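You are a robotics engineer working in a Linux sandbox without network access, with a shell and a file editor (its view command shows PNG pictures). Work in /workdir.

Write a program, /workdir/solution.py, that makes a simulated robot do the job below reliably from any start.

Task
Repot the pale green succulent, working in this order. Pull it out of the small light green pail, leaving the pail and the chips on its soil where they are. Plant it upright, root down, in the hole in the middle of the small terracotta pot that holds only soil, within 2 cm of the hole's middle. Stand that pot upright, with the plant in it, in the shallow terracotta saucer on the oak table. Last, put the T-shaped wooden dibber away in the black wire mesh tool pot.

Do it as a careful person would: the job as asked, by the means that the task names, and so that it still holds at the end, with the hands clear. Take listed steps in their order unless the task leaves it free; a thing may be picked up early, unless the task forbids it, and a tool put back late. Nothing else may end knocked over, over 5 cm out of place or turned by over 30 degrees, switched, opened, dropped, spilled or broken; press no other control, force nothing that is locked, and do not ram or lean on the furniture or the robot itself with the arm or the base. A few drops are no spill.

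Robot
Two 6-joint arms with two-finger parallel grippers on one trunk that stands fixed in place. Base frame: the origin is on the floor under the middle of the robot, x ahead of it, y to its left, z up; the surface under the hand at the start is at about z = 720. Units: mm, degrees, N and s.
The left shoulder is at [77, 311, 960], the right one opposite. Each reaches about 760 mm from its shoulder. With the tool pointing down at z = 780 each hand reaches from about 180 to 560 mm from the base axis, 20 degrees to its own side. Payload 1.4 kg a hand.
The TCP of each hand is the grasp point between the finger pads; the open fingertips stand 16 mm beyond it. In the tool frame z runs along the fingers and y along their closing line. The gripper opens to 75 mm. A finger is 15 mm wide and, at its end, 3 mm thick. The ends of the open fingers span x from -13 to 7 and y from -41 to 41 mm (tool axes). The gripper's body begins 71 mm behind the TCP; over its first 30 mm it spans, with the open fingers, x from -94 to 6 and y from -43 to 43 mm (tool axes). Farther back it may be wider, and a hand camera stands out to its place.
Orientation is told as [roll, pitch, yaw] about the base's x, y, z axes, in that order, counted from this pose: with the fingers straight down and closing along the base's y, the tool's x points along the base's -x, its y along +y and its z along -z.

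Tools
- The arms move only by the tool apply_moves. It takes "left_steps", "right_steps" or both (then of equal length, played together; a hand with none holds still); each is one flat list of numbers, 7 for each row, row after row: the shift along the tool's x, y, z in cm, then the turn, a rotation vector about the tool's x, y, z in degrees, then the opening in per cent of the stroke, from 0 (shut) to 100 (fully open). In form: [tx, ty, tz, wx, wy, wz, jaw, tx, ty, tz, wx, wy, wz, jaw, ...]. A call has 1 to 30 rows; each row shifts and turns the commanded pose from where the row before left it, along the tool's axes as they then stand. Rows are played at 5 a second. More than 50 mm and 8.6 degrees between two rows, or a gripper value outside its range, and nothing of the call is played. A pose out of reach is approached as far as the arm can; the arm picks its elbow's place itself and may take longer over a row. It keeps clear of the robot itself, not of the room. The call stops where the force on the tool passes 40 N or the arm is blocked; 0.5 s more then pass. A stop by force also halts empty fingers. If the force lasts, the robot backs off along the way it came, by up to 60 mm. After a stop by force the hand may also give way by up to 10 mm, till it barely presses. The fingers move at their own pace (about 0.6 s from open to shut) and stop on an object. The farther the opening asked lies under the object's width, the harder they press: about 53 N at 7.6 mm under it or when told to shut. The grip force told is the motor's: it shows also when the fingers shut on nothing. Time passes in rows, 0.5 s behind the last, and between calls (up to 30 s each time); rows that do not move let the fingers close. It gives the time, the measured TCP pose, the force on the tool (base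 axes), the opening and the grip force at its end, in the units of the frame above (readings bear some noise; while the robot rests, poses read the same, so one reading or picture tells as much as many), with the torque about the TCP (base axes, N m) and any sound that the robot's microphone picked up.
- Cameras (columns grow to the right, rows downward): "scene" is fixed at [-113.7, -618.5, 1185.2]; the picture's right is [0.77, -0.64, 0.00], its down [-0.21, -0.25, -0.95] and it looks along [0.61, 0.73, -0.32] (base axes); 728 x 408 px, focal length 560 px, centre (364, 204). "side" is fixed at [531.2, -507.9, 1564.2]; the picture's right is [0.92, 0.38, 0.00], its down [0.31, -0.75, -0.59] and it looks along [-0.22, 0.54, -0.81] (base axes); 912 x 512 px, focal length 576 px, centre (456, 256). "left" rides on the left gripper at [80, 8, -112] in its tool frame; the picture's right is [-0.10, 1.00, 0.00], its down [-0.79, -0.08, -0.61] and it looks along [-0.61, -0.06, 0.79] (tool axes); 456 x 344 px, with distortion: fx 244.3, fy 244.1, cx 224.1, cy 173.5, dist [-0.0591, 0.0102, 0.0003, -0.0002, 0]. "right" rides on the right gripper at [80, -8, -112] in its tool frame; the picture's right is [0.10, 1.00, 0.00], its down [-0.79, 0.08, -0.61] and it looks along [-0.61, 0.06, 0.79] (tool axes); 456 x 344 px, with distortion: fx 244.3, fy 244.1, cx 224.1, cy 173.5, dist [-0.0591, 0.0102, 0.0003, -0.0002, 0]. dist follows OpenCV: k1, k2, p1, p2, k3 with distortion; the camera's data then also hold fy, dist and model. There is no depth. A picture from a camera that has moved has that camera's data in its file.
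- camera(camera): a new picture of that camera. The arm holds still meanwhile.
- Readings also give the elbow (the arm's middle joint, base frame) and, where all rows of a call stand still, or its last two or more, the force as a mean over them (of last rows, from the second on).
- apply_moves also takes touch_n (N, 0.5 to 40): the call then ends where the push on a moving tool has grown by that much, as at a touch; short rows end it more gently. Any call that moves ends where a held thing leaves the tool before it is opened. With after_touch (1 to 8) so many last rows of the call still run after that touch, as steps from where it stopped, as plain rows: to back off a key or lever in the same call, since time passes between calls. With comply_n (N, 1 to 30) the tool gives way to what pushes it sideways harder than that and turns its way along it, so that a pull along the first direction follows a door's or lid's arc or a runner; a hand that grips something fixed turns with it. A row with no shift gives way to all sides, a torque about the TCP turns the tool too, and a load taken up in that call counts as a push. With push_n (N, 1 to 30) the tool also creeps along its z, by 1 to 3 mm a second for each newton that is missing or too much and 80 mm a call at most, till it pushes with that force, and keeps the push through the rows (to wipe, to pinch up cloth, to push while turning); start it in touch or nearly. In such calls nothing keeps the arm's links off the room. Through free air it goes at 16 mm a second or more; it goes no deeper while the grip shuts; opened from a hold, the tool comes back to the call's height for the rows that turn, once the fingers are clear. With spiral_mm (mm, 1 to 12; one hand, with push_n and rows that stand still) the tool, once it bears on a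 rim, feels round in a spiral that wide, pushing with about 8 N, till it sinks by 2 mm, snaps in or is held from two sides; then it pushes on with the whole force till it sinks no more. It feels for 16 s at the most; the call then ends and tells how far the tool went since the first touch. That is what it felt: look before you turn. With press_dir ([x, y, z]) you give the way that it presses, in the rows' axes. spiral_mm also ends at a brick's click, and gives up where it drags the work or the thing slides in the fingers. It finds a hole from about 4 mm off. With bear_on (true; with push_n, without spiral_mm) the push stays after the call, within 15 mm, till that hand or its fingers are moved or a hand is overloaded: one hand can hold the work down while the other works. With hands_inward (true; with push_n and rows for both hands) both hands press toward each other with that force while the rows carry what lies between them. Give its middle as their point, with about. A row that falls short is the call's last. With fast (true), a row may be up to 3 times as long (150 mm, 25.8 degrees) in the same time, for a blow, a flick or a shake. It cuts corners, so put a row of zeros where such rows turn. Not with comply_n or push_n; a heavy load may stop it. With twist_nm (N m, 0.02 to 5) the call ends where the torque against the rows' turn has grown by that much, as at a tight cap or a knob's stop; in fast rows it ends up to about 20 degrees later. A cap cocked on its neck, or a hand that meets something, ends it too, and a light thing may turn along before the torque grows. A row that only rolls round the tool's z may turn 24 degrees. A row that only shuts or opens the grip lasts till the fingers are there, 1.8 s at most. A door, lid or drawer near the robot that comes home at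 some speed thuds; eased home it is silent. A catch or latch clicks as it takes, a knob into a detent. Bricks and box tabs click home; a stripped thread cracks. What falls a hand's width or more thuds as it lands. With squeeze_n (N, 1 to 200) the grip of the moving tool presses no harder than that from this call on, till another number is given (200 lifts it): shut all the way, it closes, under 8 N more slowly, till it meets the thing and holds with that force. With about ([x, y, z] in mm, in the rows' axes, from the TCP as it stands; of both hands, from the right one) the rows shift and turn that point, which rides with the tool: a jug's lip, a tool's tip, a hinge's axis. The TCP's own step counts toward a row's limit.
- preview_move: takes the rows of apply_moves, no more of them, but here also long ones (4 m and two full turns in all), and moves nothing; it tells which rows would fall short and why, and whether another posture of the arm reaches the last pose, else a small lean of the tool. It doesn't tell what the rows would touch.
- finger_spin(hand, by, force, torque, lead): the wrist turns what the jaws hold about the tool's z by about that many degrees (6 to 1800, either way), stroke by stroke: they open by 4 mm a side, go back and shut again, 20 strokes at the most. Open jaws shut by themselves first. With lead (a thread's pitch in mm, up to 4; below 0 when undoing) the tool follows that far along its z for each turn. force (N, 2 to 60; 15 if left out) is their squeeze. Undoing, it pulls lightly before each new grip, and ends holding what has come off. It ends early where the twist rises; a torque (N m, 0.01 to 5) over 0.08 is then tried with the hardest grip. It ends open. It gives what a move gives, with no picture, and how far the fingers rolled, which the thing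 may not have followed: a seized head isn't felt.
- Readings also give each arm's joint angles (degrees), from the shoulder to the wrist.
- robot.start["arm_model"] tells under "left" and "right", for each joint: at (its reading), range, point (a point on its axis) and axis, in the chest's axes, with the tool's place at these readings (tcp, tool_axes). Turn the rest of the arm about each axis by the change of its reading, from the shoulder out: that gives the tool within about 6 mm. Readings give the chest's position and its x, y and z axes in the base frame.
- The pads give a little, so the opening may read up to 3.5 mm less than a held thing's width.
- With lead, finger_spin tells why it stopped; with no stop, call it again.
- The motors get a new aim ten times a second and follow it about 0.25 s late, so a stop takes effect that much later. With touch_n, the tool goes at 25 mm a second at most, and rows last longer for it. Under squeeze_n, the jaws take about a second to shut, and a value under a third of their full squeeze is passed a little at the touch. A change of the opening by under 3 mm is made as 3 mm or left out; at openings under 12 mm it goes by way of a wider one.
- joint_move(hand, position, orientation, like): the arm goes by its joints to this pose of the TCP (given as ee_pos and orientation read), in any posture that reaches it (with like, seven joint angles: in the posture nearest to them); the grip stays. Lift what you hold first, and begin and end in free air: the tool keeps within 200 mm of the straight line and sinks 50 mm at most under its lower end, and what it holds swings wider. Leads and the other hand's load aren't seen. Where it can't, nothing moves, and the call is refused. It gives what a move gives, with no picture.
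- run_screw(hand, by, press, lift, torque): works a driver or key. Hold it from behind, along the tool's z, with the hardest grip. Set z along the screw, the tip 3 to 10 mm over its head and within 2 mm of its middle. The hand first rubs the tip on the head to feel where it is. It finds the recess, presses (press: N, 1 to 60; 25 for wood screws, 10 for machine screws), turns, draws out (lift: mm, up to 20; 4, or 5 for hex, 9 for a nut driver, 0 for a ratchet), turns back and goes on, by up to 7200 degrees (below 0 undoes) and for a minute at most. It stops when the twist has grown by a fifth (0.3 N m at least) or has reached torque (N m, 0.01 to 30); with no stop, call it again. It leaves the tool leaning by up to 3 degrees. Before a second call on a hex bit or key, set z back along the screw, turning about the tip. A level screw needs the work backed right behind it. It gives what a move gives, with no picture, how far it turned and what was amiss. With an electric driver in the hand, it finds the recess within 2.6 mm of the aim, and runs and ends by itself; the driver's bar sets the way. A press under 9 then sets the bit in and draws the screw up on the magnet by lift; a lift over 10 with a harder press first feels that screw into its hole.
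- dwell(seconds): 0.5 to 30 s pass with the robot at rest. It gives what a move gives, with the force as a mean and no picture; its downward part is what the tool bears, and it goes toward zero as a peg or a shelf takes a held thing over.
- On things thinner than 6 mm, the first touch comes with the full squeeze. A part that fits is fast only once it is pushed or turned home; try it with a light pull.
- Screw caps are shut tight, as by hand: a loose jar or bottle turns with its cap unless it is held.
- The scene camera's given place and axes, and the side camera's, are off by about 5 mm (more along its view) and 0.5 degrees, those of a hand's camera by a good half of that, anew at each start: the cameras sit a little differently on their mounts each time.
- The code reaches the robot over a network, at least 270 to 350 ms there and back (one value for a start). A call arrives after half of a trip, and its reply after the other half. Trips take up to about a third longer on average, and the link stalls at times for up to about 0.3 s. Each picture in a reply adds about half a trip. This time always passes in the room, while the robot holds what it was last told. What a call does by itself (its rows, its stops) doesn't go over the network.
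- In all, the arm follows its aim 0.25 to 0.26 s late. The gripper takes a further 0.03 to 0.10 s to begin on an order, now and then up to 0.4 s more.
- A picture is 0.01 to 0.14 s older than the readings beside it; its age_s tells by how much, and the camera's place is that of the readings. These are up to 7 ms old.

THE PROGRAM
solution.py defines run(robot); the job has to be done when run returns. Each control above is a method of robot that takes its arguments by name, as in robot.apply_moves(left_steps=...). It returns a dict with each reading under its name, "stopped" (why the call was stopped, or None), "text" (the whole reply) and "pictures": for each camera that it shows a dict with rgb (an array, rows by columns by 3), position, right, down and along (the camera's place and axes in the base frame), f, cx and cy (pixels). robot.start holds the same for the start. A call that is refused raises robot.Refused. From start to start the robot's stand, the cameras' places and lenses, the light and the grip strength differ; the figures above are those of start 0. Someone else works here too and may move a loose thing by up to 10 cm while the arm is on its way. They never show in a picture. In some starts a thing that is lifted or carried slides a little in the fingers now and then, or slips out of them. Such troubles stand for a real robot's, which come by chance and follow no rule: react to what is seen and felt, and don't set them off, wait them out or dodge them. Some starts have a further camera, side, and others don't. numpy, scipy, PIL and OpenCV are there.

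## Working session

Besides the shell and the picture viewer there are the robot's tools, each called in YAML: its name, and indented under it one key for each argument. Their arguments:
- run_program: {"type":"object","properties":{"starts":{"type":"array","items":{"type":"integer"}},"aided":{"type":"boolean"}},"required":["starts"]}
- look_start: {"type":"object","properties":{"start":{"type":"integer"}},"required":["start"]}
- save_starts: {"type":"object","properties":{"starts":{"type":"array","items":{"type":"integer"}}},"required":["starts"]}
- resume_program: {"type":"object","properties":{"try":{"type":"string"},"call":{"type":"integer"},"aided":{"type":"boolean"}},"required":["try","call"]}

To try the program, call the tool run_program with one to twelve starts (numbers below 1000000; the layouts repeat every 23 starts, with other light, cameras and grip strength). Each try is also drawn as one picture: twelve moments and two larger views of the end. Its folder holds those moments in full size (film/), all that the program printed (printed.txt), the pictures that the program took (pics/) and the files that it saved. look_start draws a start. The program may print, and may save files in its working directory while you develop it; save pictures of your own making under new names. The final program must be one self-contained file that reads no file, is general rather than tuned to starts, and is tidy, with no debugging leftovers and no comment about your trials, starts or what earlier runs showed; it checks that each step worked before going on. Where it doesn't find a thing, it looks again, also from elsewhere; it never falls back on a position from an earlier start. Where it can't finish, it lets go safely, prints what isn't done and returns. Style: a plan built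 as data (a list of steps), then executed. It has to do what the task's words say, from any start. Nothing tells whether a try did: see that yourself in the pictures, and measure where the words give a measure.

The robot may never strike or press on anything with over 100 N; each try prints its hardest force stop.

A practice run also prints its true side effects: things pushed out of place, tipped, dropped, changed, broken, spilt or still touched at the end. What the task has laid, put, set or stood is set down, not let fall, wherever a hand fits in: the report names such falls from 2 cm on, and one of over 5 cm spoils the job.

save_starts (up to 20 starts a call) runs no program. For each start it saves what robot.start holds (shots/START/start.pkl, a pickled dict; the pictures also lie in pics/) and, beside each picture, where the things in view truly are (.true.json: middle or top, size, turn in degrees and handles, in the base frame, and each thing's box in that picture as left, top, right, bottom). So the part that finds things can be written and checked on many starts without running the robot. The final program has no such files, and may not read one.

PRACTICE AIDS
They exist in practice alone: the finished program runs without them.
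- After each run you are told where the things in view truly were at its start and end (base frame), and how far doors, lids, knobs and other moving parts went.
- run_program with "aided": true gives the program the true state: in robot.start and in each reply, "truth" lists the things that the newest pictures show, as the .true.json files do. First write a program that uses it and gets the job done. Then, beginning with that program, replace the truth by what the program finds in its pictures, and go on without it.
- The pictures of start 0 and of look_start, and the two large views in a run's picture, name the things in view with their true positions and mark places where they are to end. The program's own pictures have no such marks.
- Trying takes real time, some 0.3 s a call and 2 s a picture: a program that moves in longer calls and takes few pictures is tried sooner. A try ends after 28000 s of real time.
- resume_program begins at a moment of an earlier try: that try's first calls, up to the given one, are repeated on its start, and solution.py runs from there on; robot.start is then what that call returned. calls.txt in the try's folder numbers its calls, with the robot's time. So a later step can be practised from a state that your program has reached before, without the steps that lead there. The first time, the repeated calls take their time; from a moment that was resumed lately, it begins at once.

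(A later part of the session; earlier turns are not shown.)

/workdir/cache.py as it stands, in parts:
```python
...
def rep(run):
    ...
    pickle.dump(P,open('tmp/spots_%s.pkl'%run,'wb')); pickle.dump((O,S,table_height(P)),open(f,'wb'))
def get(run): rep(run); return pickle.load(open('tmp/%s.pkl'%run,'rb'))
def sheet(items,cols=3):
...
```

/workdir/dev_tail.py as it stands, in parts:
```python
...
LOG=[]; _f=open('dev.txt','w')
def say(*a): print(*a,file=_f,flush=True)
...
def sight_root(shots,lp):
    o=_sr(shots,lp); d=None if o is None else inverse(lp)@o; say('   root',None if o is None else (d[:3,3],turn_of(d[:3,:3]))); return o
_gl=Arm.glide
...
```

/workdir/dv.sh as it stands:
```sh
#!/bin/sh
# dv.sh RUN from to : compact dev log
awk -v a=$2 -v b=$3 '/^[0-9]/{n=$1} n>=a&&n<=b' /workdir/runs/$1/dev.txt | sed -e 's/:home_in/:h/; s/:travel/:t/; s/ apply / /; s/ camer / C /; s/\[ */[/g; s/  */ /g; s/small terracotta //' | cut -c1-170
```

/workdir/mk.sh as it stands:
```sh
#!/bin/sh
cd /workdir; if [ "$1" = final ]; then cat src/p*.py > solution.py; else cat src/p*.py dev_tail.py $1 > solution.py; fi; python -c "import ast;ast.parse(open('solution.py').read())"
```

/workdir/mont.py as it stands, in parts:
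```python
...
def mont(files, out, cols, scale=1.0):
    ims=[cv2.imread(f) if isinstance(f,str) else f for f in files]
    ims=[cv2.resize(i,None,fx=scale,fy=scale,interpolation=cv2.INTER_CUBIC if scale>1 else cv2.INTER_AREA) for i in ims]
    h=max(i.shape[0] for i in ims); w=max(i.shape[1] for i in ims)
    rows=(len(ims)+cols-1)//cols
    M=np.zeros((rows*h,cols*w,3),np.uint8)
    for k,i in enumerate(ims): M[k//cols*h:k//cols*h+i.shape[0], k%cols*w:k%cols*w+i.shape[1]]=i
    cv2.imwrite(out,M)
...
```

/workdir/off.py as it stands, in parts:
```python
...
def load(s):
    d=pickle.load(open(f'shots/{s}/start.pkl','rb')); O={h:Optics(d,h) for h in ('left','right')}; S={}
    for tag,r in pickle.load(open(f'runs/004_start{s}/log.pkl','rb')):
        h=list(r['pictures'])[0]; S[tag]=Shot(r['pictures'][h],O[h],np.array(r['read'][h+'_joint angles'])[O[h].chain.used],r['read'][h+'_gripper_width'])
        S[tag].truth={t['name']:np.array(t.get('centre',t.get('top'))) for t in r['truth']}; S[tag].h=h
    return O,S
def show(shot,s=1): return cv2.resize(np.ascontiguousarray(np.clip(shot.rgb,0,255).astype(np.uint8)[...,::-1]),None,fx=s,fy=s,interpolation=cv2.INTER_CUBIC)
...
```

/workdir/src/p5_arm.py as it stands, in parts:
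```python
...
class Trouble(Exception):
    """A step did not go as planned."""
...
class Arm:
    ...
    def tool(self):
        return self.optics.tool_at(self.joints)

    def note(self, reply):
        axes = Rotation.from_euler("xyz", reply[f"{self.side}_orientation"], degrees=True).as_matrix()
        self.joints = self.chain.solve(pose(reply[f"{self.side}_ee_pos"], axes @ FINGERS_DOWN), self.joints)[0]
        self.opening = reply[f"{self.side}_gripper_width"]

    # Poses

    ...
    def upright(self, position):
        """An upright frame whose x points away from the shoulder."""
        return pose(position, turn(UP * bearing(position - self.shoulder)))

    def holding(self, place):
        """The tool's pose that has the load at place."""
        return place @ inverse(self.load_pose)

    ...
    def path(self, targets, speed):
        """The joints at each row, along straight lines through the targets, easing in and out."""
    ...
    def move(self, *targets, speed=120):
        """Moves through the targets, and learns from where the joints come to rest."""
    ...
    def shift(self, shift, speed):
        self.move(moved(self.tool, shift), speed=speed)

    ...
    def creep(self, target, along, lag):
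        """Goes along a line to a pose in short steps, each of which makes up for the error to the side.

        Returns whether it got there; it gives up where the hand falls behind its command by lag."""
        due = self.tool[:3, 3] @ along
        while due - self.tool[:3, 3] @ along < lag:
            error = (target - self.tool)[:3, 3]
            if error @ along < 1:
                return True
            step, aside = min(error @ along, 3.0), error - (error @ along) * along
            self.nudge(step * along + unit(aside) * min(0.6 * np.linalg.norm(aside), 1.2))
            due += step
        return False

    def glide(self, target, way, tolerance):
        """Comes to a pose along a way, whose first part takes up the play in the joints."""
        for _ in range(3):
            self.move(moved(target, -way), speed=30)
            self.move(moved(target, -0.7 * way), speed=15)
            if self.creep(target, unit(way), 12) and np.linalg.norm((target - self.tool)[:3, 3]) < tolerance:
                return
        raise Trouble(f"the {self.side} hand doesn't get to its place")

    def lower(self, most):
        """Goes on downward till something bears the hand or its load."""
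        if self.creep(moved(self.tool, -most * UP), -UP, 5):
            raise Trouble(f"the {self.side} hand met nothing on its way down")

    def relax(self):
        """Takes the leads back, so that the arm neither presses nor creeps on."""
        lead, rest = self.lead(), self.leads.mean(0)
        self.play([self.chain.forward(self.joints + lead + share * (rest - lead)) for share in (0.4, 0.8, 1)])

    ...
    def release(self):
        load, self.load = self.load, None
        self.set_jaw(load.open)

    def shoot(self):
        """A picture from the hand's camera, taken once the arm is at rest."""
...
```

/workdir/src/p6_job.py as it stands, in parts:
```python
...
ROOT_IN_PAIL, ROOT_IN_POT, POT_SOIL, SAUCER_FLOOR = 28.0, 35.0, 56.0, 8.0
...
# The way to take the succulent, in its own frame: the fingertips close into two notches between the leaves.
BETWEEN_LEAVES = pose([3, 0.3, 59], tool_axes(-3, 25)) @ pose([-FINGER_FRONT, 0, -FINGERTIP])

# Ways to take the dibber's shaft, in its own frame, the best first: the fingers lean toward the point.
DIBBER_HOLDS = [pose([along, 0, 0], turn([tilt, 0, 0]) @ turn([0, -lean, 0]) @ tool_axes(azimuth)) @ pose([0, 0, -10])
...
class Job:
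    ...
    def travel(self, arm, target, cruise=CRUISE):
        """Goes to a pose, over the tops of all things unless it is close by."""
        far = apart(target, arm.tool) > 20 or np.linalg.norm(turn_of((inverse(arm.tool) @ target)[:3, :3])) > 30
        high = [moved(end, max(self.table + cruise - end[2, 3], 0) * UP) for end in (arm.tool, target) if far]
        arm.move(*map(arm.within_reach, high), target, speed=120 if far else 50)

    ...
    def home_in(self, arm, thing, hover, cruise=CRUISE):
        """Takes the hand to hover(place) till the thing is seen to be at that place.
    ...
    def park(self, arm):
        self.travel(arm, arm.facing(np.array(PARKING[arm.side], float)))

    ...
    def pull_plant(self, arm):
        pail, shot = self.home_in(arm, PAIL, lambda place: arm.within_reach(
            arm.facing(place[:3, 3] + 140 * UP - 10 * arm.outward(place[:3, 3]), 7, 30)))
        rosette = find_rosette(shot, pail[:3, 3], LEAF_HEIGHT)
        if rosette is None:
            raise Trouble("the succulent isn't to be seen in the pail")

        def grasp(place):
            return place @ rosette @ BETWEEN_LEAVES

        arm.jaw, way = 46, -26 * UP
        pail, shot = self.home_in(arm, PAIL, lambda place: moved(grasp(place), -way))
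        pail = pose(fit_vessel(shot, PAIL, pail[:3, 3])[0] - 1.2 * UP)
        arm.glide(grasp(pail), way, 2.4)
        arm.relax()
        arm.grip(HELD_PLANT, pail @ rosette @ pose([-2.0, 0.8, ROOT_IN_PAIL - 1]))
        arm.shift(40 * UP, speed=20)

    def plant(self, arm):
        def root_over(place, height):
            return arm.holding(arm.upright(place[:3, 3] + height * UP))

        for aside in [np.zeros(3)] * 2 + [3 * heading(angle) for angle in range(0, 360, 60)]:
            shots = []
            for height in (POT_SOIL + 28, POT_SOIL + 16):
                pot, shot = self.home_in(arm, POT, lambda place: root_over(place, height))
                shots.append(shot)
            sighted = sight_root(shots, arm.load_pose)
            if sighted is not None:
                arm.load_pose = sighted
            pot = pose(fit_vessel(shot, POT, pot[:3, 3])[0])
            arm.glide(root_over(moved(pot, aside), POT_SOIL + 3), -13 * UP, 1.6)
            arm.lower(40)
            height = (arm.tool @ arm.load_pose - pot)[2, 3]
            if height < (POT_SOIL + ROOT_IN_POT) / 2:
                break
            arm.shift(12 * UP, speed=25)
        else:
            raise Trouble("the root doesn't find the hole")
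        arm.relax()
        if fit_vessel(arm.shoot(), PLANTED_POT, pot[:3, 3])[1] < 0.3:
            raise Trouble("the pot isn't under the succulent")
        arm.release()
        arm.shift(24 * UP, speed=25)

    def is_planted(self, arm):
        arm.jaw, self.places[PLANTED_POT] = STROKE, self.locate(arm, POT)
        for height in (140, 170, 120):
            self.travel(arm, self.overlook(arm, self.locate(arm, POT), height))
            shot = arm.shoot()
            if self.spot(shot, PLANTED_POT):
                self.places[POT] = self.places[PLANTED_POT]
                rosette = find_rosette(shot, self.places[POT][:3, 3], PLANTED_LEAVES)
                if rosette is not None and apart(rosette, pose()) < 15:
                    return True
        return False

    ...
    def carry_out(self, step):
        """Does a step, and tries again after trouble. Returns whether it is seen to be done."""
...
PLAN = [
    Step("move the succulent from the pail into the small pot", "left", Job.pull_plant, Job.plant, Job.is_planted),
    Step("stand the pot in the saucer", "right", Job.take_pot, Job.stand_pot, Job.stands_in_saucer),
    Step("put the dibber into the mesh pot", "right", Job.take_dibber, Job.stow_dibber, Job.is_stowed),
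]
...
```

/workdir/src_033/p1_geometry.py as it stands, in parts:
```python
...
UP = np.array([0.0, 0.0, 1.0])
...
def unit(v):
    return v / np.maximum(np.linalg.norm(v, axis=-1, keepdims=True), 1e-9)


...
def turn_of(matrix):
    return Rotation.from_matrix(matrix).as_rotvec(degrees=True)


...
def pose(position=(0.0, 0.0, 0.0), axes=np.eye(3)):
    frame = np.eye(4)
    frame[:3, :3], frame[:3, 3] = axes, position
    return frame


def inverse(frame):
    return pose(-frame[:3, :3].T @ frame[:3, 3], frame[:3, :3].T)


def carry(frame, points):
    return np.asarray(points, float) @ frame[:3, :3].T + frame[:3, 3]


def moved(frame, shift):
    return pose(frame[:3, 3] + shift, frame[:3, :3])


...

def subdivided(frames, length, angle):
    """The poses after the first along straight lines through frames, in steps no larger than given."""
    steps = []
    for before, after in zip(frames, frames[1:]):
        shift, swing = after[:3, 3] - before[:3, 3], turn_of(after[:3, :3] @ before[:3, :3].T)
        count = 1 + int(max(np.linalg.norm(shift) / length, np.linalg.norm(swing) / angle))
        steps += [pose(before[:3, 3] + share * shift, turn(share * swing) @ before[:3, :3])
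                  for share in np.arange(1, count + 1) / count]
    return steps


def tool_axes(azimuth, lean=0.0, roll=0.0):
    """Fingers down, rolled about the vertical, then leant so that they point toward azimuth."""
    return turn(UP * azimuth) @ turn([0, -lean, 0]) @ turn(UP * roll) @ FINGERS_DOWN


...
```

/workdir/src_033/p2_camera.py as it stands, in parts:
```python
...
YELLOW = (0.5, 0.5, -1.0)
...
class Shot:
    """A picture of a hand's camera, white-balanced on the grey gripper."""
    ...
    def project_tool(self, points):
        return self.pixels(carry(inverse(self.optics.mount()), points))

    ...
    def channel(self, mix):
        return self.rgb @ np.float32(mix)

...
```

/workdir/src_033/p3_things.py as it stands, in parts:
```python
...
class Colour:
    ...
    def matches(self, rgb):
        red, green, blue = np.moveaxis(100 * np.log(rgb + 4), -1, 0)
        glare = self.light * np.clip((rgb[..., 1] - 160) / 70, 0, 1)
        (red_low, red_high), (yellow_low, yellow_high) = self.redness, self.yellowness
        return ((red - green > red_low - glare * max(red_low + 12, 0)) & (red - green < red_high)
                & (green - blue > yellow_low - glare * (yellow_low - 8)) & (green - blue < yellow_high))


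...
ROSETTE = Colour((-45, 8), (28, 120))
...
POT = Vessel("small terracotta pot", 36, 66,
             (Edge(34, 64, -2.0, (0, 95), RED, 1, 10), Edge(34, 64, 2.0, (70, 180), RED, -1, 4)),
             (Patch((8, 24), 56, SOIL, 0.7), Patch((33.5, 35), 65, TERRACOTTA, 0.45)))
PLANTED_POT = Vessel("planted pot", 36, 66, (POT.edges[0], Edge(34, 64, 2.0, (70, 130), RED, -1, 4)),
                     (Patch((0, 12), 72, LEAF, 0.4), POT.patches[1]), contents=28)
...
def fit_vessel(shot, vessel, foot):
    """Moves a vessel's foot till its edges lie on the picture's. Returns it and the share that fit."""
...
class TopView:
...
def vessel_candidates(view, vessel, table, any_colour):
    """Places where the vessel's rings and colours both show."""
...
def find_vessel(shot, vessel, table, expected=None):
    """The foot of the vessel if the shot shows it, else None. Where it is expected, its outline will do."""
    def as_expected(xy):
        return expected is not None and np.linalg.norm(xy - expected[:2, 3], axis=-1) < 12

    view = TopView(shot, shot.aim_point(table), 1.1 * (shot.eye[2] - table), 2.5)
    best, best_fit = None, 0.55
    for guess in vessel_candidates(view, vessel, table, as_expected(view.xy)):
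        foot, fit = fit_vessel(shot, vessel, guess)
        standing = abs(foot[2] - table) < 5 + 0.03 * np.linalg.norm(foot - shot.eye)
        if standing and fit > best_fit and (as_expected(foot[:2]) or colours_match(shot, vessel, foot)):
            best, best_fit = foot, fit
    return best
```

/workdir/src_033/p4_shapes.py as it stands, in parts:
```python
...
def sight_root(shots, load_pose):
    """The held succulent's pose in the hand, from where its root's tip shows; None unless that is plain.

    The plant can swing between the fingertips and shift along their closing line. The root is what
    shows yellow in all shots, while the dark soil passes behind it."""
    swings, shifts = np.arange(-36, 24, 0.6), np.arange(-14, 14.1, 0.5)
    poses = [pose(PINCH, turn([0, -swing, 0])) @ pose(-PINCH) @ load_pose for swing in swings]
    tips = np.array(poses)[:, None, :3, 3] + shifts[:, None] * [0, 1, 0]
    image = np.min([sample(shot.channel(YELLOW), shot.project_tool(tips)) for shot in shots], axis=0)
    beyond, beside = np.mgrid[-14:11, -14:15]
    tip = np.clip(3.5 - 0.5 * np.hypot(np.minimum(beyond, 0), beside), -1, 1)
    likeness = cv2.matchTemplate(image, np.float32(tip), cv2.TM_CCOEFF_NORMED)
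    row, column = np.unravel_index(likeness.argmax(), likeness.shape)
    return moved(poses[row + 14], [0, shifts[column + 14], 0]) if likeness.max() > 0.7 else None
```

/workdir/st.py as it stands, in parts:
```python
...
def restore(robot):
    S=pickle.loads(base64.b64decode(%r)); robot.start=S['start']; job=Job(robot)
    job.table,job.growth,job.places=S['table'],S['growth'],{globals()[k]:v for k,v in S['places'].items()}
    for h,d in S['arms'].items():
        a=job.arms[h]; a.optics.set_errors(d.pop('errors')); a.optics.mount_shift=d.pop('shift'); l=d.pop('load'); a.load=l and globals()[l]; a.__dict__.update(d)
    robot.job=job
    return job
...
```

View /workdir/tmp/m1.png

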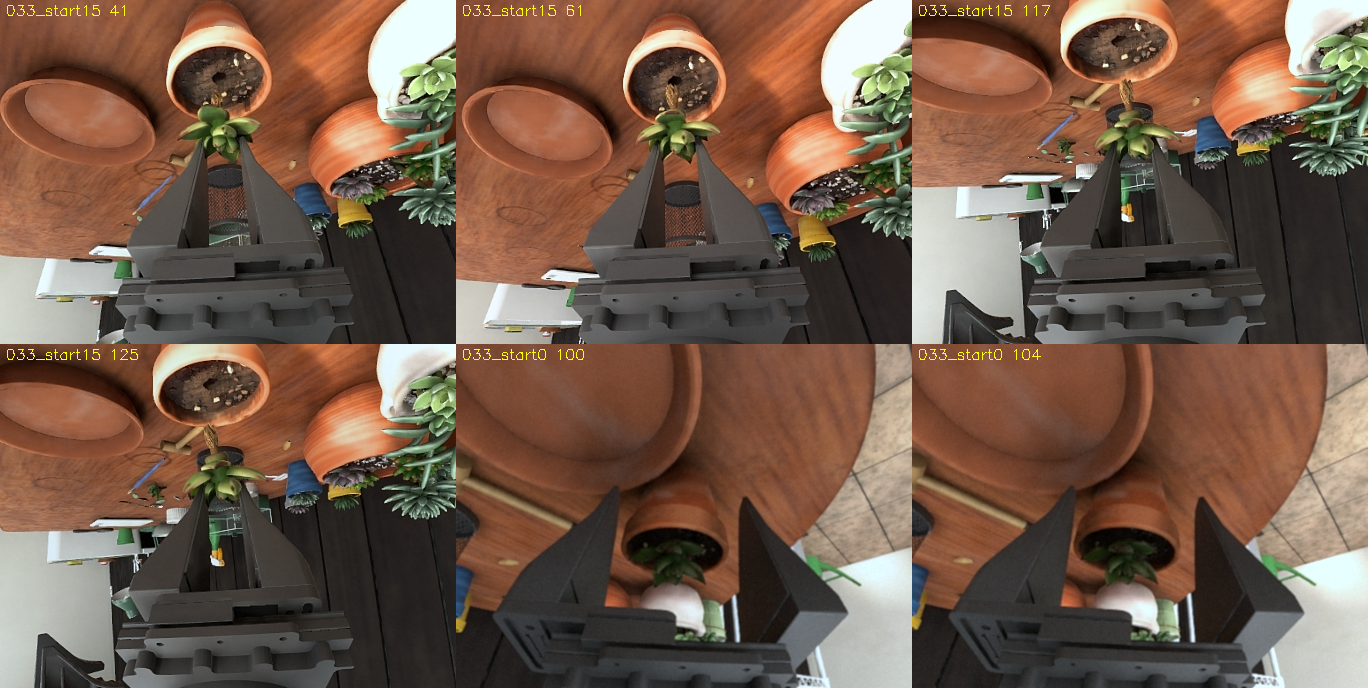

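```bash
cd /workdir && python - <<'E'
def sub(p,a,b):
    s=open(p).read(); assert s.count(a)==1,(p,a,s.count(a)); open(p,'w').write(s.replace(a,b))
p='src/p3_things.py'
sub(p,'''    best, best_fit = None, 0.55
    for guess in vessel_candidates(view, vessel, table, as_expected(view.xy)):
''','''    guesses = vessel_candidates(view, vessel, table, as_expected(view.xy))
    best, best_fit = None, 0.55
    for guess in guesses + ([] if expected is None else [np.r_[expected[:2, 3], table]]):
''')
p='src/p1_geometry.py'
sub(p,'''def subdivided(''','''def twist(one, other):
    """The angle between two poses."""
    return np.linalg.norm(turn_of(one[:3, :3].T @ other[:3, :3]))


def subdivided(''')
p='src/p5_arm.py'
sub(p,'''        self.opening = reply[f"{self.side}_gripper_width"]
''','''        self.opening = reply[f"{self.side}_gripper_width"]
        self.snapped = "snap" in (reply.get("heard") or "")
''')
sub(p,'''        Returns whether it got there; it gives up where the hand falls behind its command by lag."""
        due = self.tool[:3, 3] @ along
        while due - self.tool[:3, 3] @ along < lag:
''','''        Returns whether it got there. It stops where the hand falls behind by lag, or something snaps in."""
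        due = self.tool[:3, 3] @ along
        while due - self.tool[:3, 3] @ along < lag and not self.snapped:
''')
sub(p,'''            if self.creep(target, unit(way), 12) and np.linalg.norm((target - self.tool)[:3, 3]) < tolerance:
''','''            self.creep(target, unit(way), 9)
            if np.linalg.norm((target - self.tool)[:3, 3]) < tolerance:
''')
sub(p,'''    def lower(self, most):''','''    def lower(self, most, lag=5):''')
sub(p,'-UP, 5):','-UP, lag):')
p='src/p6_job.py'
sub(p,'pose([3, 0.3, 59], tool_axes(-3, 25))','pose([3.5, 0.3, 59], tool_axes(-3, 25))')
sub(p,'pose([-2.0, 0.8, ROOT_IN_PAIL - 1])','pose([0, 0.5, ROOT_IN_PAIL - 1])')
sub(p,'np.linalg.norm(turn_of((inverse(arm.tool) @ target)[:3, :3])) > 30','twist(target, arm.tool) > 30')
s=open(p).read(); a=s.index('    def plant(self'); b=s.index('    def is_planted')
s=s[:a]+'''    def aim_root(self, arm):
        """Holds the succulent upright over the pot and sights its root. Returns the pot's frame."""
        for _ in range(3):
            shots = []
            for height in (POT_SOIL + 28, POT_SOIL + 16):
                pot, shot = self.home_in(arm, POT, lambda place: arm.holding(arm.upright(place[:3, 3] + height * UP)))
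                shots.append(shot)
            supposed, arm.load_pose = arm.load_pose, sight_root(shots, arm.load_pose)
            if twist(supposed, arm.load_pose) < 8:
                break
        return arm.upright(fit_vessel(shot, POT, pot[:3, 3])[0])

    def plant(self, arm):
        def root_at(point):
            return moved(hand, point - (hand @ arm.load_pose)[:3, 3])

        for aside in HOLE_SEARCH:
            pot, hand = self.aim_root(arm), arm.tool
            mouth = carry(pot, [*aside, POT_SOIL])
            arm.glide(root_at(mouth + 3 * UP), -22 * UP, 1.8)
            if arm.creep(root_at(mouth - 8 * UP), -UP, 3):
                arm.lower(30, lag=7)
            if (arm.tool @ arm.load_pose - pot)[2, 3] < (POT_SOIL + ROOT_IN_POT) / 2:
                break
            arm.move(root_at(mouth + 10 * UP), speed=25)
        else:
            raise Trouble("the root doesn't find the hole")
        arm.relax()
        if fit_vessel(arm.shoot(), PLANTED_POT, pot[:3, 3])[1] < 0.3:
            raise Trouble("the pot isn't under the succulent")
        arm.release()
        arm.shift(24 * UP, speed=25)

'''+s[b:]
s=s.replace('''# Ways to take the dibber's''','''# Where to try the root in turn, ahead and to the left of where the hole seems to be.
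HOLE_SEARCH = [(0, 0), (2.2, 0), (-2.2, 0), (0, 2.2), (0, -2.2), (4.4, 0), (-4.4, 0)]

# Ways to take the dibber's''')
open(p,'w').write(s)
p='src/p4_shapes.py'
sub(p,"from where its root's tip shows; None unless that is plain.","set right by where its root's tip shows, if that is plain.")
sub(p,"if likeness.max() > 0.7 else None\n\n" if open(p).read().endswith("None\n\n") else "if likeness.max() > 0.7 else None\n","if likeness.max() > 0.7 else load_pose\n\n")
p='dev_tail.py'
sub(p,"d=None if o is None else inverse(lp)@o; say('   root',None if o is None else","d=inverse(lp)@o; say('   root',None if o is lp else")
E
tail -5 src/p4_shapes.py; cat > e21.py <<'E'

def _run(robot):
    job=restore(robot); arm=job.arms['left']
    print(job.carry_out(PLAN[0])); job.park(arm)
E
python st.py 033_start15 27; ./mk.sh "tmp/state.py e21.py"; grep -n "^27 \|^28 " runs/033_start15/dev.txt | cut -c1-60
```

```text
    row, column = np.unravel_index(likeness.argmax(), likeness.shape)
    return moved(poses[row + 14], [0, shifts[column + 14], 0]) if likeness.max() > 0.7 else load_pose



27:27 survey:shoot camer l
33:28 pull_plant:home_in:travel:move apply l t79 [484.6 208.
```

resume_program:
  try: "033_start15"
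  call: 27
  aided: true

```text
start 15: the program ran to its end; ended at 392 s after 207 calls; force stops 0; side effects: none; picture: runs/042_start15/film.png
truly, at the start (base frame, mm): green pail middle [500.0, 200.0, 752.0], turned -90.0 degrees; pale green succulent middle [497.0, 199.0, 773.0], turned -90.0 degrees; planting hole in the small terracotta pot top [350.0, 0.0, 749.0], turned -90.0 degrees; small terracotta pot middle [350.0, 0.0, 753.0], turned -90.0 degrees; plant saucer middle [290.0, -160.0, 734.0], turned -90.0 degrees; wooden dibber middle [430.0, -127.0, 726.0], turned -90.0 degrees; wire mesh tool pot middle [520.0, -200.0, 769.0], turned -90.0 degrees; white planted pot middle [477.0, 108.0, 784.0], turned -90.0 degrees; round terracotta planter middle [574.0, 17.0, 795.0], turned -90.0 degrees; coir tuft middle [515.0, 224.0, 771.0], turned 173.0 degrees; lime succulent middle [639.0, 617.0, 893.0], turned -90.0 degrees; black glazed pot middle [640.0, 620.0, 866.0], turned -90.0 degrees; dry leaf middle [589.0, -110.0, 722.0], turned -54.0 degrees; leaf brush middle [445.0, -360.0, 725.0], turned -87.0 degrees
truly, at the end (base frame, mm): green pail middle [498.0, 199.0, 752.0], turned -91.0 degrees; pale green succulent middle [340.0, 0.0, 787.0], turned -157.0 degrees; planting hole in the small terracotta pot top [350.0, 0.0, 749.0], turned -90.0 degrees; small terracotta pot middle [350.0, 0.0, 753.0], turned -90.0 degrees; plant saucer middle [290.0, -160.0, 734.0], turned -90.0 degrees; wooden dibber middle [430.0, -127.0, 726.0], turned -90.0 degrees; wire mesh tool pot middle [520.0, -200.0, 769.0], turned -90.0 degrees; bark chip middle [478.0, 222.0, 771.0], turned -102.0 degrees; leaf brush middle [445.0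, -360.0, 725.0], turned -87.0 degrees; bark chip middle [471.0, 199.0, 771.0], turned -100.0 degrees; bark chip middle [493.0, 227.0, 771.0], turned -56.0 degrees; bark chip middle [502.0, 229.0, 771.0], turned -127.0 degrees; withered leaf middle [481.0, 173.0, 771.0], turned 153.0 degrees; coir tuft middle [514.0, 223.0, 771.0], turned 173.0 degrees; bare-root green succulent middle [496.0, -399.0, 727.0], turned -85.0 degrees; pebble middle [551.0, 230.0, 801.0], turned -119.0 degrees
Setback: the succulent isn't to be seen in the pail.
Setback: the succulent isn't to be seen in the pail.
Setback: the succulent isn't to be seen in the pail.
Setback: the succulent isn't to be seen in the pail.
Setback: the succulent isn't to be seen in the pail.
Setback: the succulent isn't to be seen in the pail.
Setback: the succulent isn't to be seen in the pail.
False
```

```bash
cd /workdir && python t44.py 042; ./dv.sh $(ls runs | tail -1) 4 120 | sed 's/ l t[0-9]*//; s/pull_plant:/P:/; s/plant://; s/array//g' | cut -c1-90
```

```text
042_start15 w21.8 hand  1.4 -0.1  0.5 | pail -2.2 -0.1 yaw  -1 | plant yaw  -4 tilt  0 | pop@shift
4 P:h:shoot C l
 spot green pail [495.4 197.6 721.2]
 glide to [492.1 198.9 798.4]
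5 P:_g [490.4 199.5 822.8] w45.9 f[1 0 -1]
6 P:_g [490.3 199.2 813.2] w45.9 f[0 2 2]
7 P:_g [490. 198.7 811. ] w45.9 f[-1 1 1]
8 P:_g [490.4 198.8 806.7] w45.9 f[-3 0 1]
9 P:_g [490.6 199. 803.9] w45.9 f[-4 2 1]
10 P:_g [490.7 199.5 799.8] w45.9 f[-4 1 3]
11 P:_g [490.8 198.9 798. ] w45.9 f[-4 1 2]
12 P:relax [491.1 199.4 798.3] w45.9 f[0 0 0]
13 P:grip [492.4 199.9 798.8] w21.8 f[0 0 0]
14 P:grip [492.4 199.9 798.8] w21.8 f[1 1 0]
15 P:shift [492.6 199.6 838.7] w21.8 f[1 -1 -2] SOUND heard: pop
16 aim_root:h:t:move [350.4 2. 852.8] w21.4 f[1 0 1]
17 aim_root:h:shoot C l pail(498,199,752,0,-91.0) plant(352,1,825,2,-169.0)
 spot pot [344.5 -0.8 721.2]
18 aim_root:h:t:move [346.6 -3. 840. ] w21.4 f[2 1 -1]
19 aim_root:h:shoot C l plant(348,-4,812,2,-169.0)
 spot pot [344.6 -1.1 721.2]
 root (([-2.5, -0.4, 0.8]), ([0.2, 3.6, 0.1]))
 glide to [349.6 -4.7 830. ]
20 _g [351.2 -3.7 850.6] w21.4 f[0 0 -2]
21 _g [348.5 -3.7 844.9] w21.4 f[1 0 2]
22 _g [347.5 -3.7 839.6] w21.4 f[-2 1 1]
23 _g [348.8 -4.5 836.7] w21.4 f[-2 2 0]
24 _g [348.8 -4.5 834.2] w21.4 f[-1 2 1]
25 _g [350.5 -5.4 832.5] w21.4 f[-1 1 1]
26 _g [350.7 -5.8 830.1] w21.4 f[-1 -1 2]
27 creep [350.3 -5.3 827.1] w21.4 f[-1 0 3]
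28 creep [350.9 -6.9 826.7] w21.3 f[1 -2 2]
29 creep [352.8 -8.5 825.7] w21.1 f[0 -1 5]
30 move [349.3 -4.6 837.1] w21.1 f[-1 3 -3]
31 aim_root:h:t:move [348.9 -3. 853.4] w21.1 f[2 -3 -2]
32 aim_root:h:shoot C l plant(348,-4,826,5,-173.0)
 spot pot [346.6 -0.1 721.2]
33 aim_root:h:t:move [349.5 -2.8 841.7] w21.1 f[0 -2 1]
34 aim_root:h:shoot C l plant(349,-5,815,5,-172.0)
 spot pot [346. 0.6 721.2]
 root (([-7.8, 1.4, 3.3]), ([0.7, 12. , 0.2]))
35 aim_root:h:t:move [346.5 0.9 852.2] w21.1 f[3 -3 0]
36 aim_root:h:shoot C l plant(349,-5,825,7,-173.0)
 spot pot [346.4 -0.2 721.2]
37 aim_root:h:t:move [346.7 0.6 838.4] w21.1 f[0 0 1]
38 aim_root:h:shoot C l plant(350,-5,812,8,-173.0)
 spot pot [345.4 0.4 721.2]
 root (([10. , -2.6, -1.7]), ([-0.9, -14.4, -0.2]))
39 aim_root:h:t:move [349.5 -0.2 853.9] w21.1 f[0 1 -1]
40 aim_root:h:shoot C l plant(350,0,827,7,-172.0)
 spot pot [344.6 -0.6 721.2]
41 aim_root:h:t:move [347.4 -1.2 840.6] w21.1 f[0 0 0]
42 aim_root:h:shoot C l plant(348,-1,814,7,-172.0)
 spot pot [344.4 -0.9 721.2]
 root (([-9.3, 1.5, 4.2]), ([0.9, 14.4, 0.2]))
 glide to [355.2 -11.2 826.1]
43 _g [355.4 -10.5 848. ] w21.1 f[-2 3 0]
44 _g [355. -9.7 840.6] w21.1 f[0 0 1]
45 _g [355. -10.8 837.9] w21.1 f[0 0 2]
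46 _g [355.4 -11.4 835.7] w21.1 f[1 1 2]
47 _g [354.5 -11. 832.6] w21.1 f[1 0 2]
48 _g [356. -10.8 828.7] w21.1 f[-1 0 3]
49 _g [355.2 -11.5 826.3] w21.1 f[0 1 2]
50 creep [355.9 -12.8 825.8] w21.0 f[-1 2 3]
51 creep [357.4 -15.3 824.4] w20.8 f[1 0 4]
52 move [357.1 -10.4 834.6] w20.8 f[0 0 -3]
53 aim_root:h:t:move [345. -0.5 851.3] w20.8 f[3 -4 0]
54 aim_root:h:shoot C l plant(346,-4,825,3,-176.0)
 spot pot [346. -0.9 721.2]
55 aim_root:h:t:move [348. -1.1 838.8] w20.8 f[0 0 1]
56 aim_root:h:shoot C l plant(349,-5,813,3,-176.0)
 spot pot [345.9 0.1 721.2]
 root (([6.7, -1.4, -1.4]), ([-0.6, -9.6, -0.1]))
57 aim_root:h:t:move [350.7 0.5 854.8] w20.8 f[-2 2 0]
58 aim_root:h:shoot C l plant(349,-1,829,10,-175.0)
 spot pot [346.1 1. 721.2]
59 aim_root:h:t:move [348.8 0.1 841.8] w20.8 f[1 0 2]
60 aim_root:h:shoot C l plant(349,1,816,10,-175.0)
 spot pot [344.8 -0.9 721.2]
 root (([-10.1, 1.6, 4.6]), ([1. , 15.6, 0.2]))
61 aim_root:h:t:move [346. -0.1 852.5] w20.8 f[2 -4 -1]
62 aim_root:h:shoot C l plant(349,-6,826,6,-177.0)
 spot pot [346. -1.1 721.2]
63 aim_root:h:t:move [345.7 -0.1 838.6] w20.8 f[0 0 2]
64 aim_root:h:shoot C l plant(349,-6,813,6,-176.0)
 spot pot [345.8 0. 721.2]
 root None
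 glide to [345.6 2.7 826.7]
65 _g [346.1 1. 852.7] w20.8 f[1 -1 -2]
66 _g [344.3 3.8 840.6] w20.8 f[-1 -1 3]
67 _g [344.3 4. 836.2] w20.8 f[-2 0 2]
68 _g [344.6 3.6 833.2] w20.8 f[-1 1 2]
69 _g [345.7 3. 830.4] w20.8 f[0 1 2]
70 _g [346.5 2.2 827.6] w20.8 f[-2 2 2]
71 creep [345.5 0.8 826.2] w20.8 f[0 1 3]
72 creep [347.1 1.1 825.3] w20.8 f[0 -1 3]
73 move [345.4 1.6 834. ] w20.8 f[0 0 -4]
74 aim_root:h:t:move [347.8 0.5 850.7] w20.8 f[0 0 -3]
75 aim_root:h:shoot C l plant(351,-4,824,4,-177.0)
 spot pot [345.7 -1.9 721.2]
76 aim_root:h:t:move [346.3 0. 837.1] w20.8 f[1 0 3]
77 aim_root:h:shoot C l plant(351,-4,811,4,-177.0)
 spot pot [344.1 -1.7 721.2]
 root (([6.2, -1.9, -1.4]), ([-0.6, -9. , -0.1]))
78 aim_root:h:t:move [346.8 -2. 853.4] w20.8 f[-2 3 0]
79 aim_root:h:shoot C l plant(348,-3,828,6,-177.0)
 spot pot [344.4 -1.3 721.2]
80 aim_root:h:t:move [346.2 0.5 840.2] w20.8 f[1 1 0]
81 aim_root:h:shoot C l plant(348,-1,815,6,-176.0)
 spot pot [344.4 -0.7 721.2]
 root (([4.2, 0.3, -1. ]), ([-0.4, -6. , -0.1]))
 glide to [345.8 4.4 829.5]
82 _g [346.9 3.1 852.5] w20.8 f[-1 0 -3]
83 _g [344.2 4.7 844.1] w20.8 f[0 -1 2]
84 _g [344.7 4.6 841.7] w20.8 f[-1 0 2]
85 _g [344.9 5.7 837. ] w20.8 f[1 0 2]
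86 _g [345.6 4.8 833.5] w20.8 f[0 0 2]
87 _g [346. 4.6 830.5] w20.8 f[-1 1 2]
88 _g [346.6 4.8 829.4] w20.8 f[-1 0 2]
89 creep [346.4 4. 827.9] w20.8 f[1 0 1]
90 creep [345.5 4.7 825.2] w20.8 f[0 0 2]
91 creep [347.3 3.5 824.4] w20.8 f[0 0 3]
92 move [346.8 2.5 839.5] w20.8 f[-1 1 -2]
93 aim_root:h:t:move [348.4 -3.1 857.4] w20.8 f[-3 3 1]
94 aim_root:h:shoot C l plant(347,-1,832,15,-176.0)
 spot pot [344. -1. 721.2]
95 aim_root:h:t:move [346.5 -0.9 841.9] w20.8 f[0 0 2]
96 aim_root:h:shoot C l plant(345,1,817,16,-176.0)
 spot pot [344.6 -0.9 721.2]
 root None
 glide to [346.2 -2.4 829.7]
97 _g [346.8 -2.2 852.3] w20.8 f[0 0 -2]
98 _g [344.8 -2.9 843.4] w20.8 f[1 0 1]
99 _g [344.9 -2.7 841.1] w20.8 f[1 1 1]
100 _g [345.6 -2.4 838.1] w20.8 f[0 0 2]
101 _g [345.6 -2.8 835.8] w20.8 f[-2 2 3]
102 _g [346.7 -3. 832.2] w20.8 f[0 0 2]
103 _g [345.8 -2.9 829.9] w20.8 f[0 0 2]
104 creep [345.9 -2.4 826. ] w20.8 f[0 -1 1]
105 creep [346.1 -2. 823.8] w20.8 f[0 -1 2]
106 creep [347.3 -3.9 822.7] w20.8 f[0 0 3]
107 creep [349. -5.9 821.5] w20.7 f[2 -2 3]
108 move [347.5 -2.6 838.8] w20.7 f[0 0 -3]
109 aim_root:h:t:move [349.2 -1.8 853.7] w20.7 f[0 0 -2]
110 aim_root:h:shoot C l plant(344,0,829,25,-175.0)
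 spot pot [346.8 0.3 721.2]
111 aim_root:h:t:move [350. -0.1 841. ] w20.7 f[-3 3 1]
112 aim_root:h:shoot C l plant(346,2,817,25,-175.0)
 spot pot [345.8 0.6 721.2]
 root None
 glide to [352.1 -2.8 829.5]
113 _g [353.4 -3.1 851.6] w20.7 f[0 -1 -2]
114 _g [351.5 -2.2 845. ] w20.7 f[0 0 2]
115 _g [350.9 -1.7 841.8] w20.7 f[0 -1 2]
116 _g [351. -1.5 838. ] w20.7 f[-1 1 2]
117 _g [351.5 -2.6 834.7] w20.7 f[-1 0 1]
118 _g [352.2 -3.4 833. ] w20.7 f[1 1 4]
119 _g [353.2 -4.1 829.6] w20.7 f[0 0 2]
120 creep [352.1 -2.9 827.4] w20.7 f[0 0 2]
```

```bash
cd /workdir
python - <<'E'
s=open('/workdir/cache.py').read()
s=s.replace("def get(run): rep(run); return pickle.load(open('tmp/%s.pkl'%run,'rb'))","""def get(run,base=None):
    if base:
        O,_,t=get(base); LOG,st=pickle.load(open(f'runs/{run}/log.pkl','rb')); S={}
        for n,tag,name,k,r in LOG:
            if 'clock' in r and 'left_ee_pos' in r: last=r
            if name=='camera':
                h=k['camera']; x=Shot(r['pictures'][h],O[h],np.array(last[h+'_joint angles'])[O[h].chain.used],last[h+'_gripper_width']); x.h=h; x.tag=tag; x.n=n
                x.T={t['name']:t for t in r.get('truth',[])}; S[n]=x
        return O,S,t
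    rep(run); return pickle.load(open('tmp/%s.pkl'%run,'rb'))""")
open('/workdir/cache.py','w').write(s)
E
cat > v23.py <<'E'
from cache import *
O,S,t=get('042_start15','033_start15'); out=[]
for n in (17,19,32,34,36,38,40,42,94,96,110,112):
    x=S[n]; c=x.project_tool(np.array([-14.,0,36])); k=4.0; M=np.array([[k,0,180-k*c[0]],[0,k,220-k*c[1]]])
    im=cv2.warpAffine(show(x),M,(360,440),flags=cv2.INTER_CUBIC); cv2.putText(im,'%d tilt %d'%(n,x.T['pale green succulent']['tilt']),(5,15),0,.5,(0,255,255)); out.append(im)
os.remove('tmp/m1.png'); mont(out,'tmp/m1.png',4)
E
python v23.py
```

```text
(no output)
```

View /workdir/tmp/m1.png

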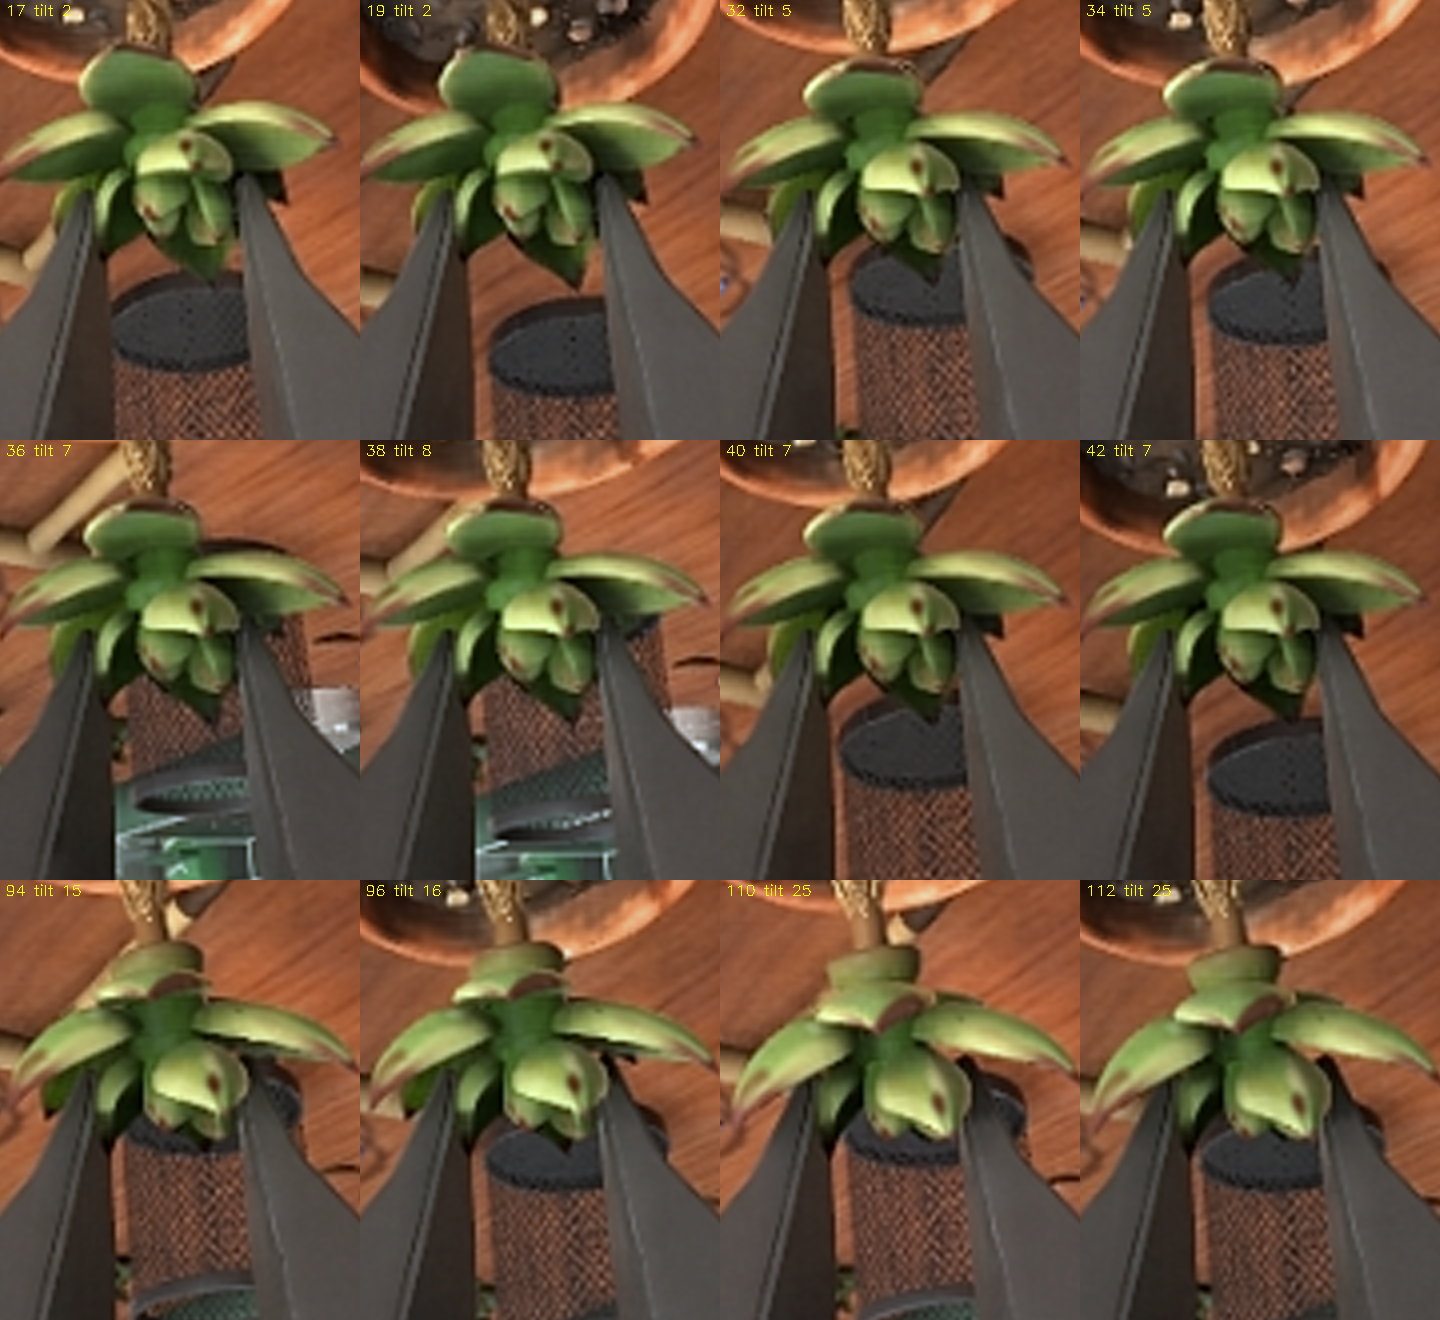

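```bash
cd /workdir && cat > v23.py <<'E'
from cache import *
O,S,t=get('042_start15','033_start15'); out=[]; out2=[]
for a,b in ((17,19),(32,34),(36,38),(40,42),(94,96)):
    Y=[]
    for n in (a,b):
        x=S[n]; c=x.project_tool(np.array([0.,0,48])); k=3.5; M=np.array([[k,0,150-k*c[0]],[0,k,190-k*c[1]]])
        im=cv2.warpAffine(show(x),M,(300,300),flags=cv2.INTER_CUBIC); cv2.putText(im,'%d tilt %d'%(n,x.T['pale green succulent']['tilt']),(5,15),0,.5,(0,255,255)); out.append(im)
        Y.append(cv2.warpAffine(x.channel(YELLOW),M,(300,300)))
    out.append(cv2.cvtColor(np.uint8(np.clip(np.min(Y,0)*3,0,255)),cv2.COLOR_GRAY2BGR))
out=[out[3*j+i] for i in range(3) for j in range(5)]
os.remove('tmp/m1.png'); mont(out,'tmp/m1.png',5)
E
python v23.py
```

```text
(no output)
```

View /workdir/tmp/m1.png

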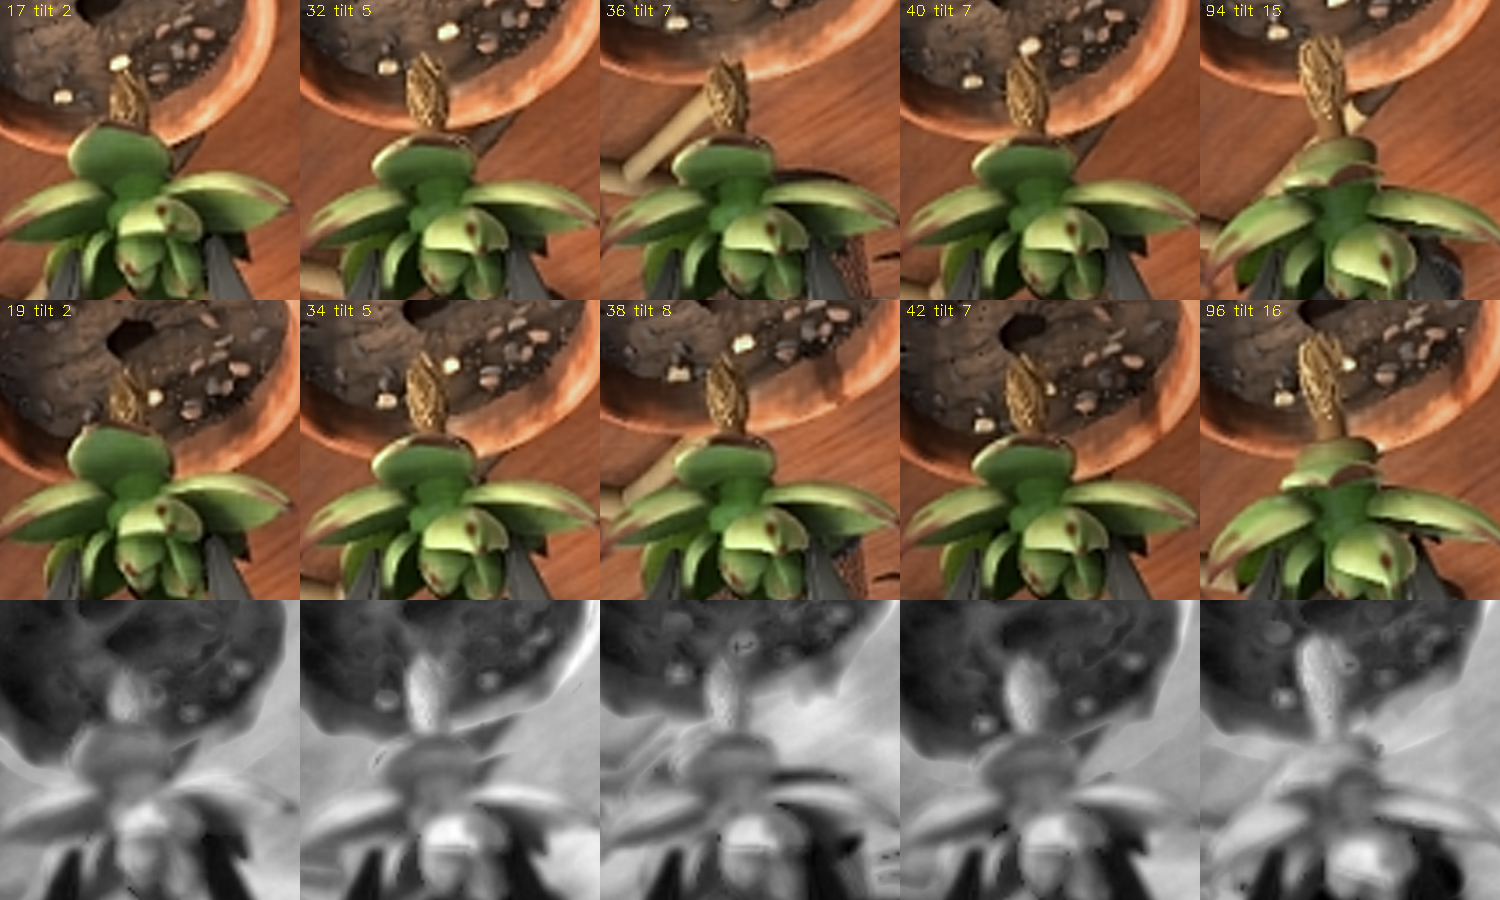

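```bash
cd /workdir
cat > held.py <<'E'
# dataset of held-plant picture pairs
from cache import *
def pairs(runs=None):
    D=[]
    for run,base in runs or [(os.path.basename(d),None) for d in sorted(glob.glob('runs/03[23]_*'))]+[('042_start15','033_start15')]:
        O,S,t=get(run,base); P=[x for x in S.values() if x.tag.endswith('home_in:shoot') and x.tag.startswith('plant') and 'search' not in x.tag and 15<x.opening<26]
        for a,b in zip(P,P[1:]):
            if b.n==a.n+2 and 7<(a.tool-b.tool)[2,3]<18 and 'pale green succulent' in b.T: D.append((run,a,b))
    return D
if __name__=='__main__':
    D=pairs(); pickle.dump(D,open('tmp/held.pkl','wb')); print(len(D),[(r[2:],b.n,b.T['pale green succulent']['tilt']) for r,a,b in D])
E
python held.py | cut -c1-2500; cat > v24.py <<'E'
from held import *
D=pickle.load(open('tmp/held.pkl','rb')); out=[]; seen=set()
for run,a,b in D:
    if run in seen: continue
    seen.add(run); x=b; c=x.project_tool(np.array([0.,0,25])); k=2.2; M=np.array([[k,0,125-k*c[0]],[0,k,135-k*c[1]]])
    im=cv2.warpAffine(show(x),M,(250,230),flags=cv2.INTER_CUBIC); rgb=cv2.warpAffine(x.rgb,M,(250,230),flags=cv2.INTER_CUBIC).clip(0)
    m=np.uint8(ROSETTE.matches(rgb)&(rgb[...,1]>15)); cs,_=cv2.findContours(m,cv2.RETR_LIST,cv2.CHAIN_APPROX_NONE); cv2.drawContours(im,[c for c in cs if len(c)>12],-1,(255,0,255),1)
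    cv2.putText(im,'%s t%d'%(run[1:],x.T['pale green succulent']['tilt']),(5,225),0,.5,(0,255,255)); out.append(im)
os.remove('tmp/m1.png'); mont(out[:18],'tmp/m1.png',6)
E
python v24.py
```

```text
61 [('2_start0', 41, 0), ('2_start0', 51, 5), ('2_start12', 41, 2), ('2_start12', 52, 12), ('2_start12', 66, 25), ('2_start12', 83, 27), ('2_start12', 98, 33), ('2_start12', 111, 38), ('2_start12', 120, 41), ('2_start12', 132, 40), ('2_start12', 142, 40), ('2_start12', 151, 39), ('2_start12', 163, 40), ('2_start12', 172, 40), ('2_start12', 181, 40), ('2_start12', 191, 40), ('2_start12', 200, 39), ('2_start12', 217, 39), ('2_start12', 232, 40), ('2_start12', 245, 40), ('2_start12', 257, 40), ('2_start14', 41, 1), ('2_start14', 53, 4), ('2_start14', 62, 6), ('2_start14', 71, 7), ('2_start3', 41, 1), ('2_start3', 58, 2), ('2_start3', 73, 6), ('2_start6', 41, 1), ('2_start6', 53, 9), ('2_start7', 41, 1), ('2_start9', 41, 5), ('2_start9', 50, 5), ('3_start0', 41, 10), ('3_start0', 54, 13), ('3_start12', 41, 2), ('3_start13', 41, 1), ('3_start14', 41, 3), ('3_start15', 41, 3), ('3_start15', 61, 18), ('3_start15', 78, 4), ('3_start15', 91, 12), ('3_start15', 102, 23), ('3_start16', 41, 1), ('3_start17', 41, 2), ('3_start3', 44, 1), ('3_start6', 41, 0), ('3_start9', 41, 0), ('3_start9', 51, 3), ('2_start15', 19, 2), ('2_start15', 34, 5), ('2_start15', 38, 8), ('2_start15', 42, 7), ('2_start15', 56, 3), ('2_start15', 60, 10), ('2_start15', 64, 6), ('2_start15', 77, 4), ('2_start15', 81, 6), ('2_start15', 96, 16), ('2_start15', 112, 25), ('2_start15', 130, 32)]
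```

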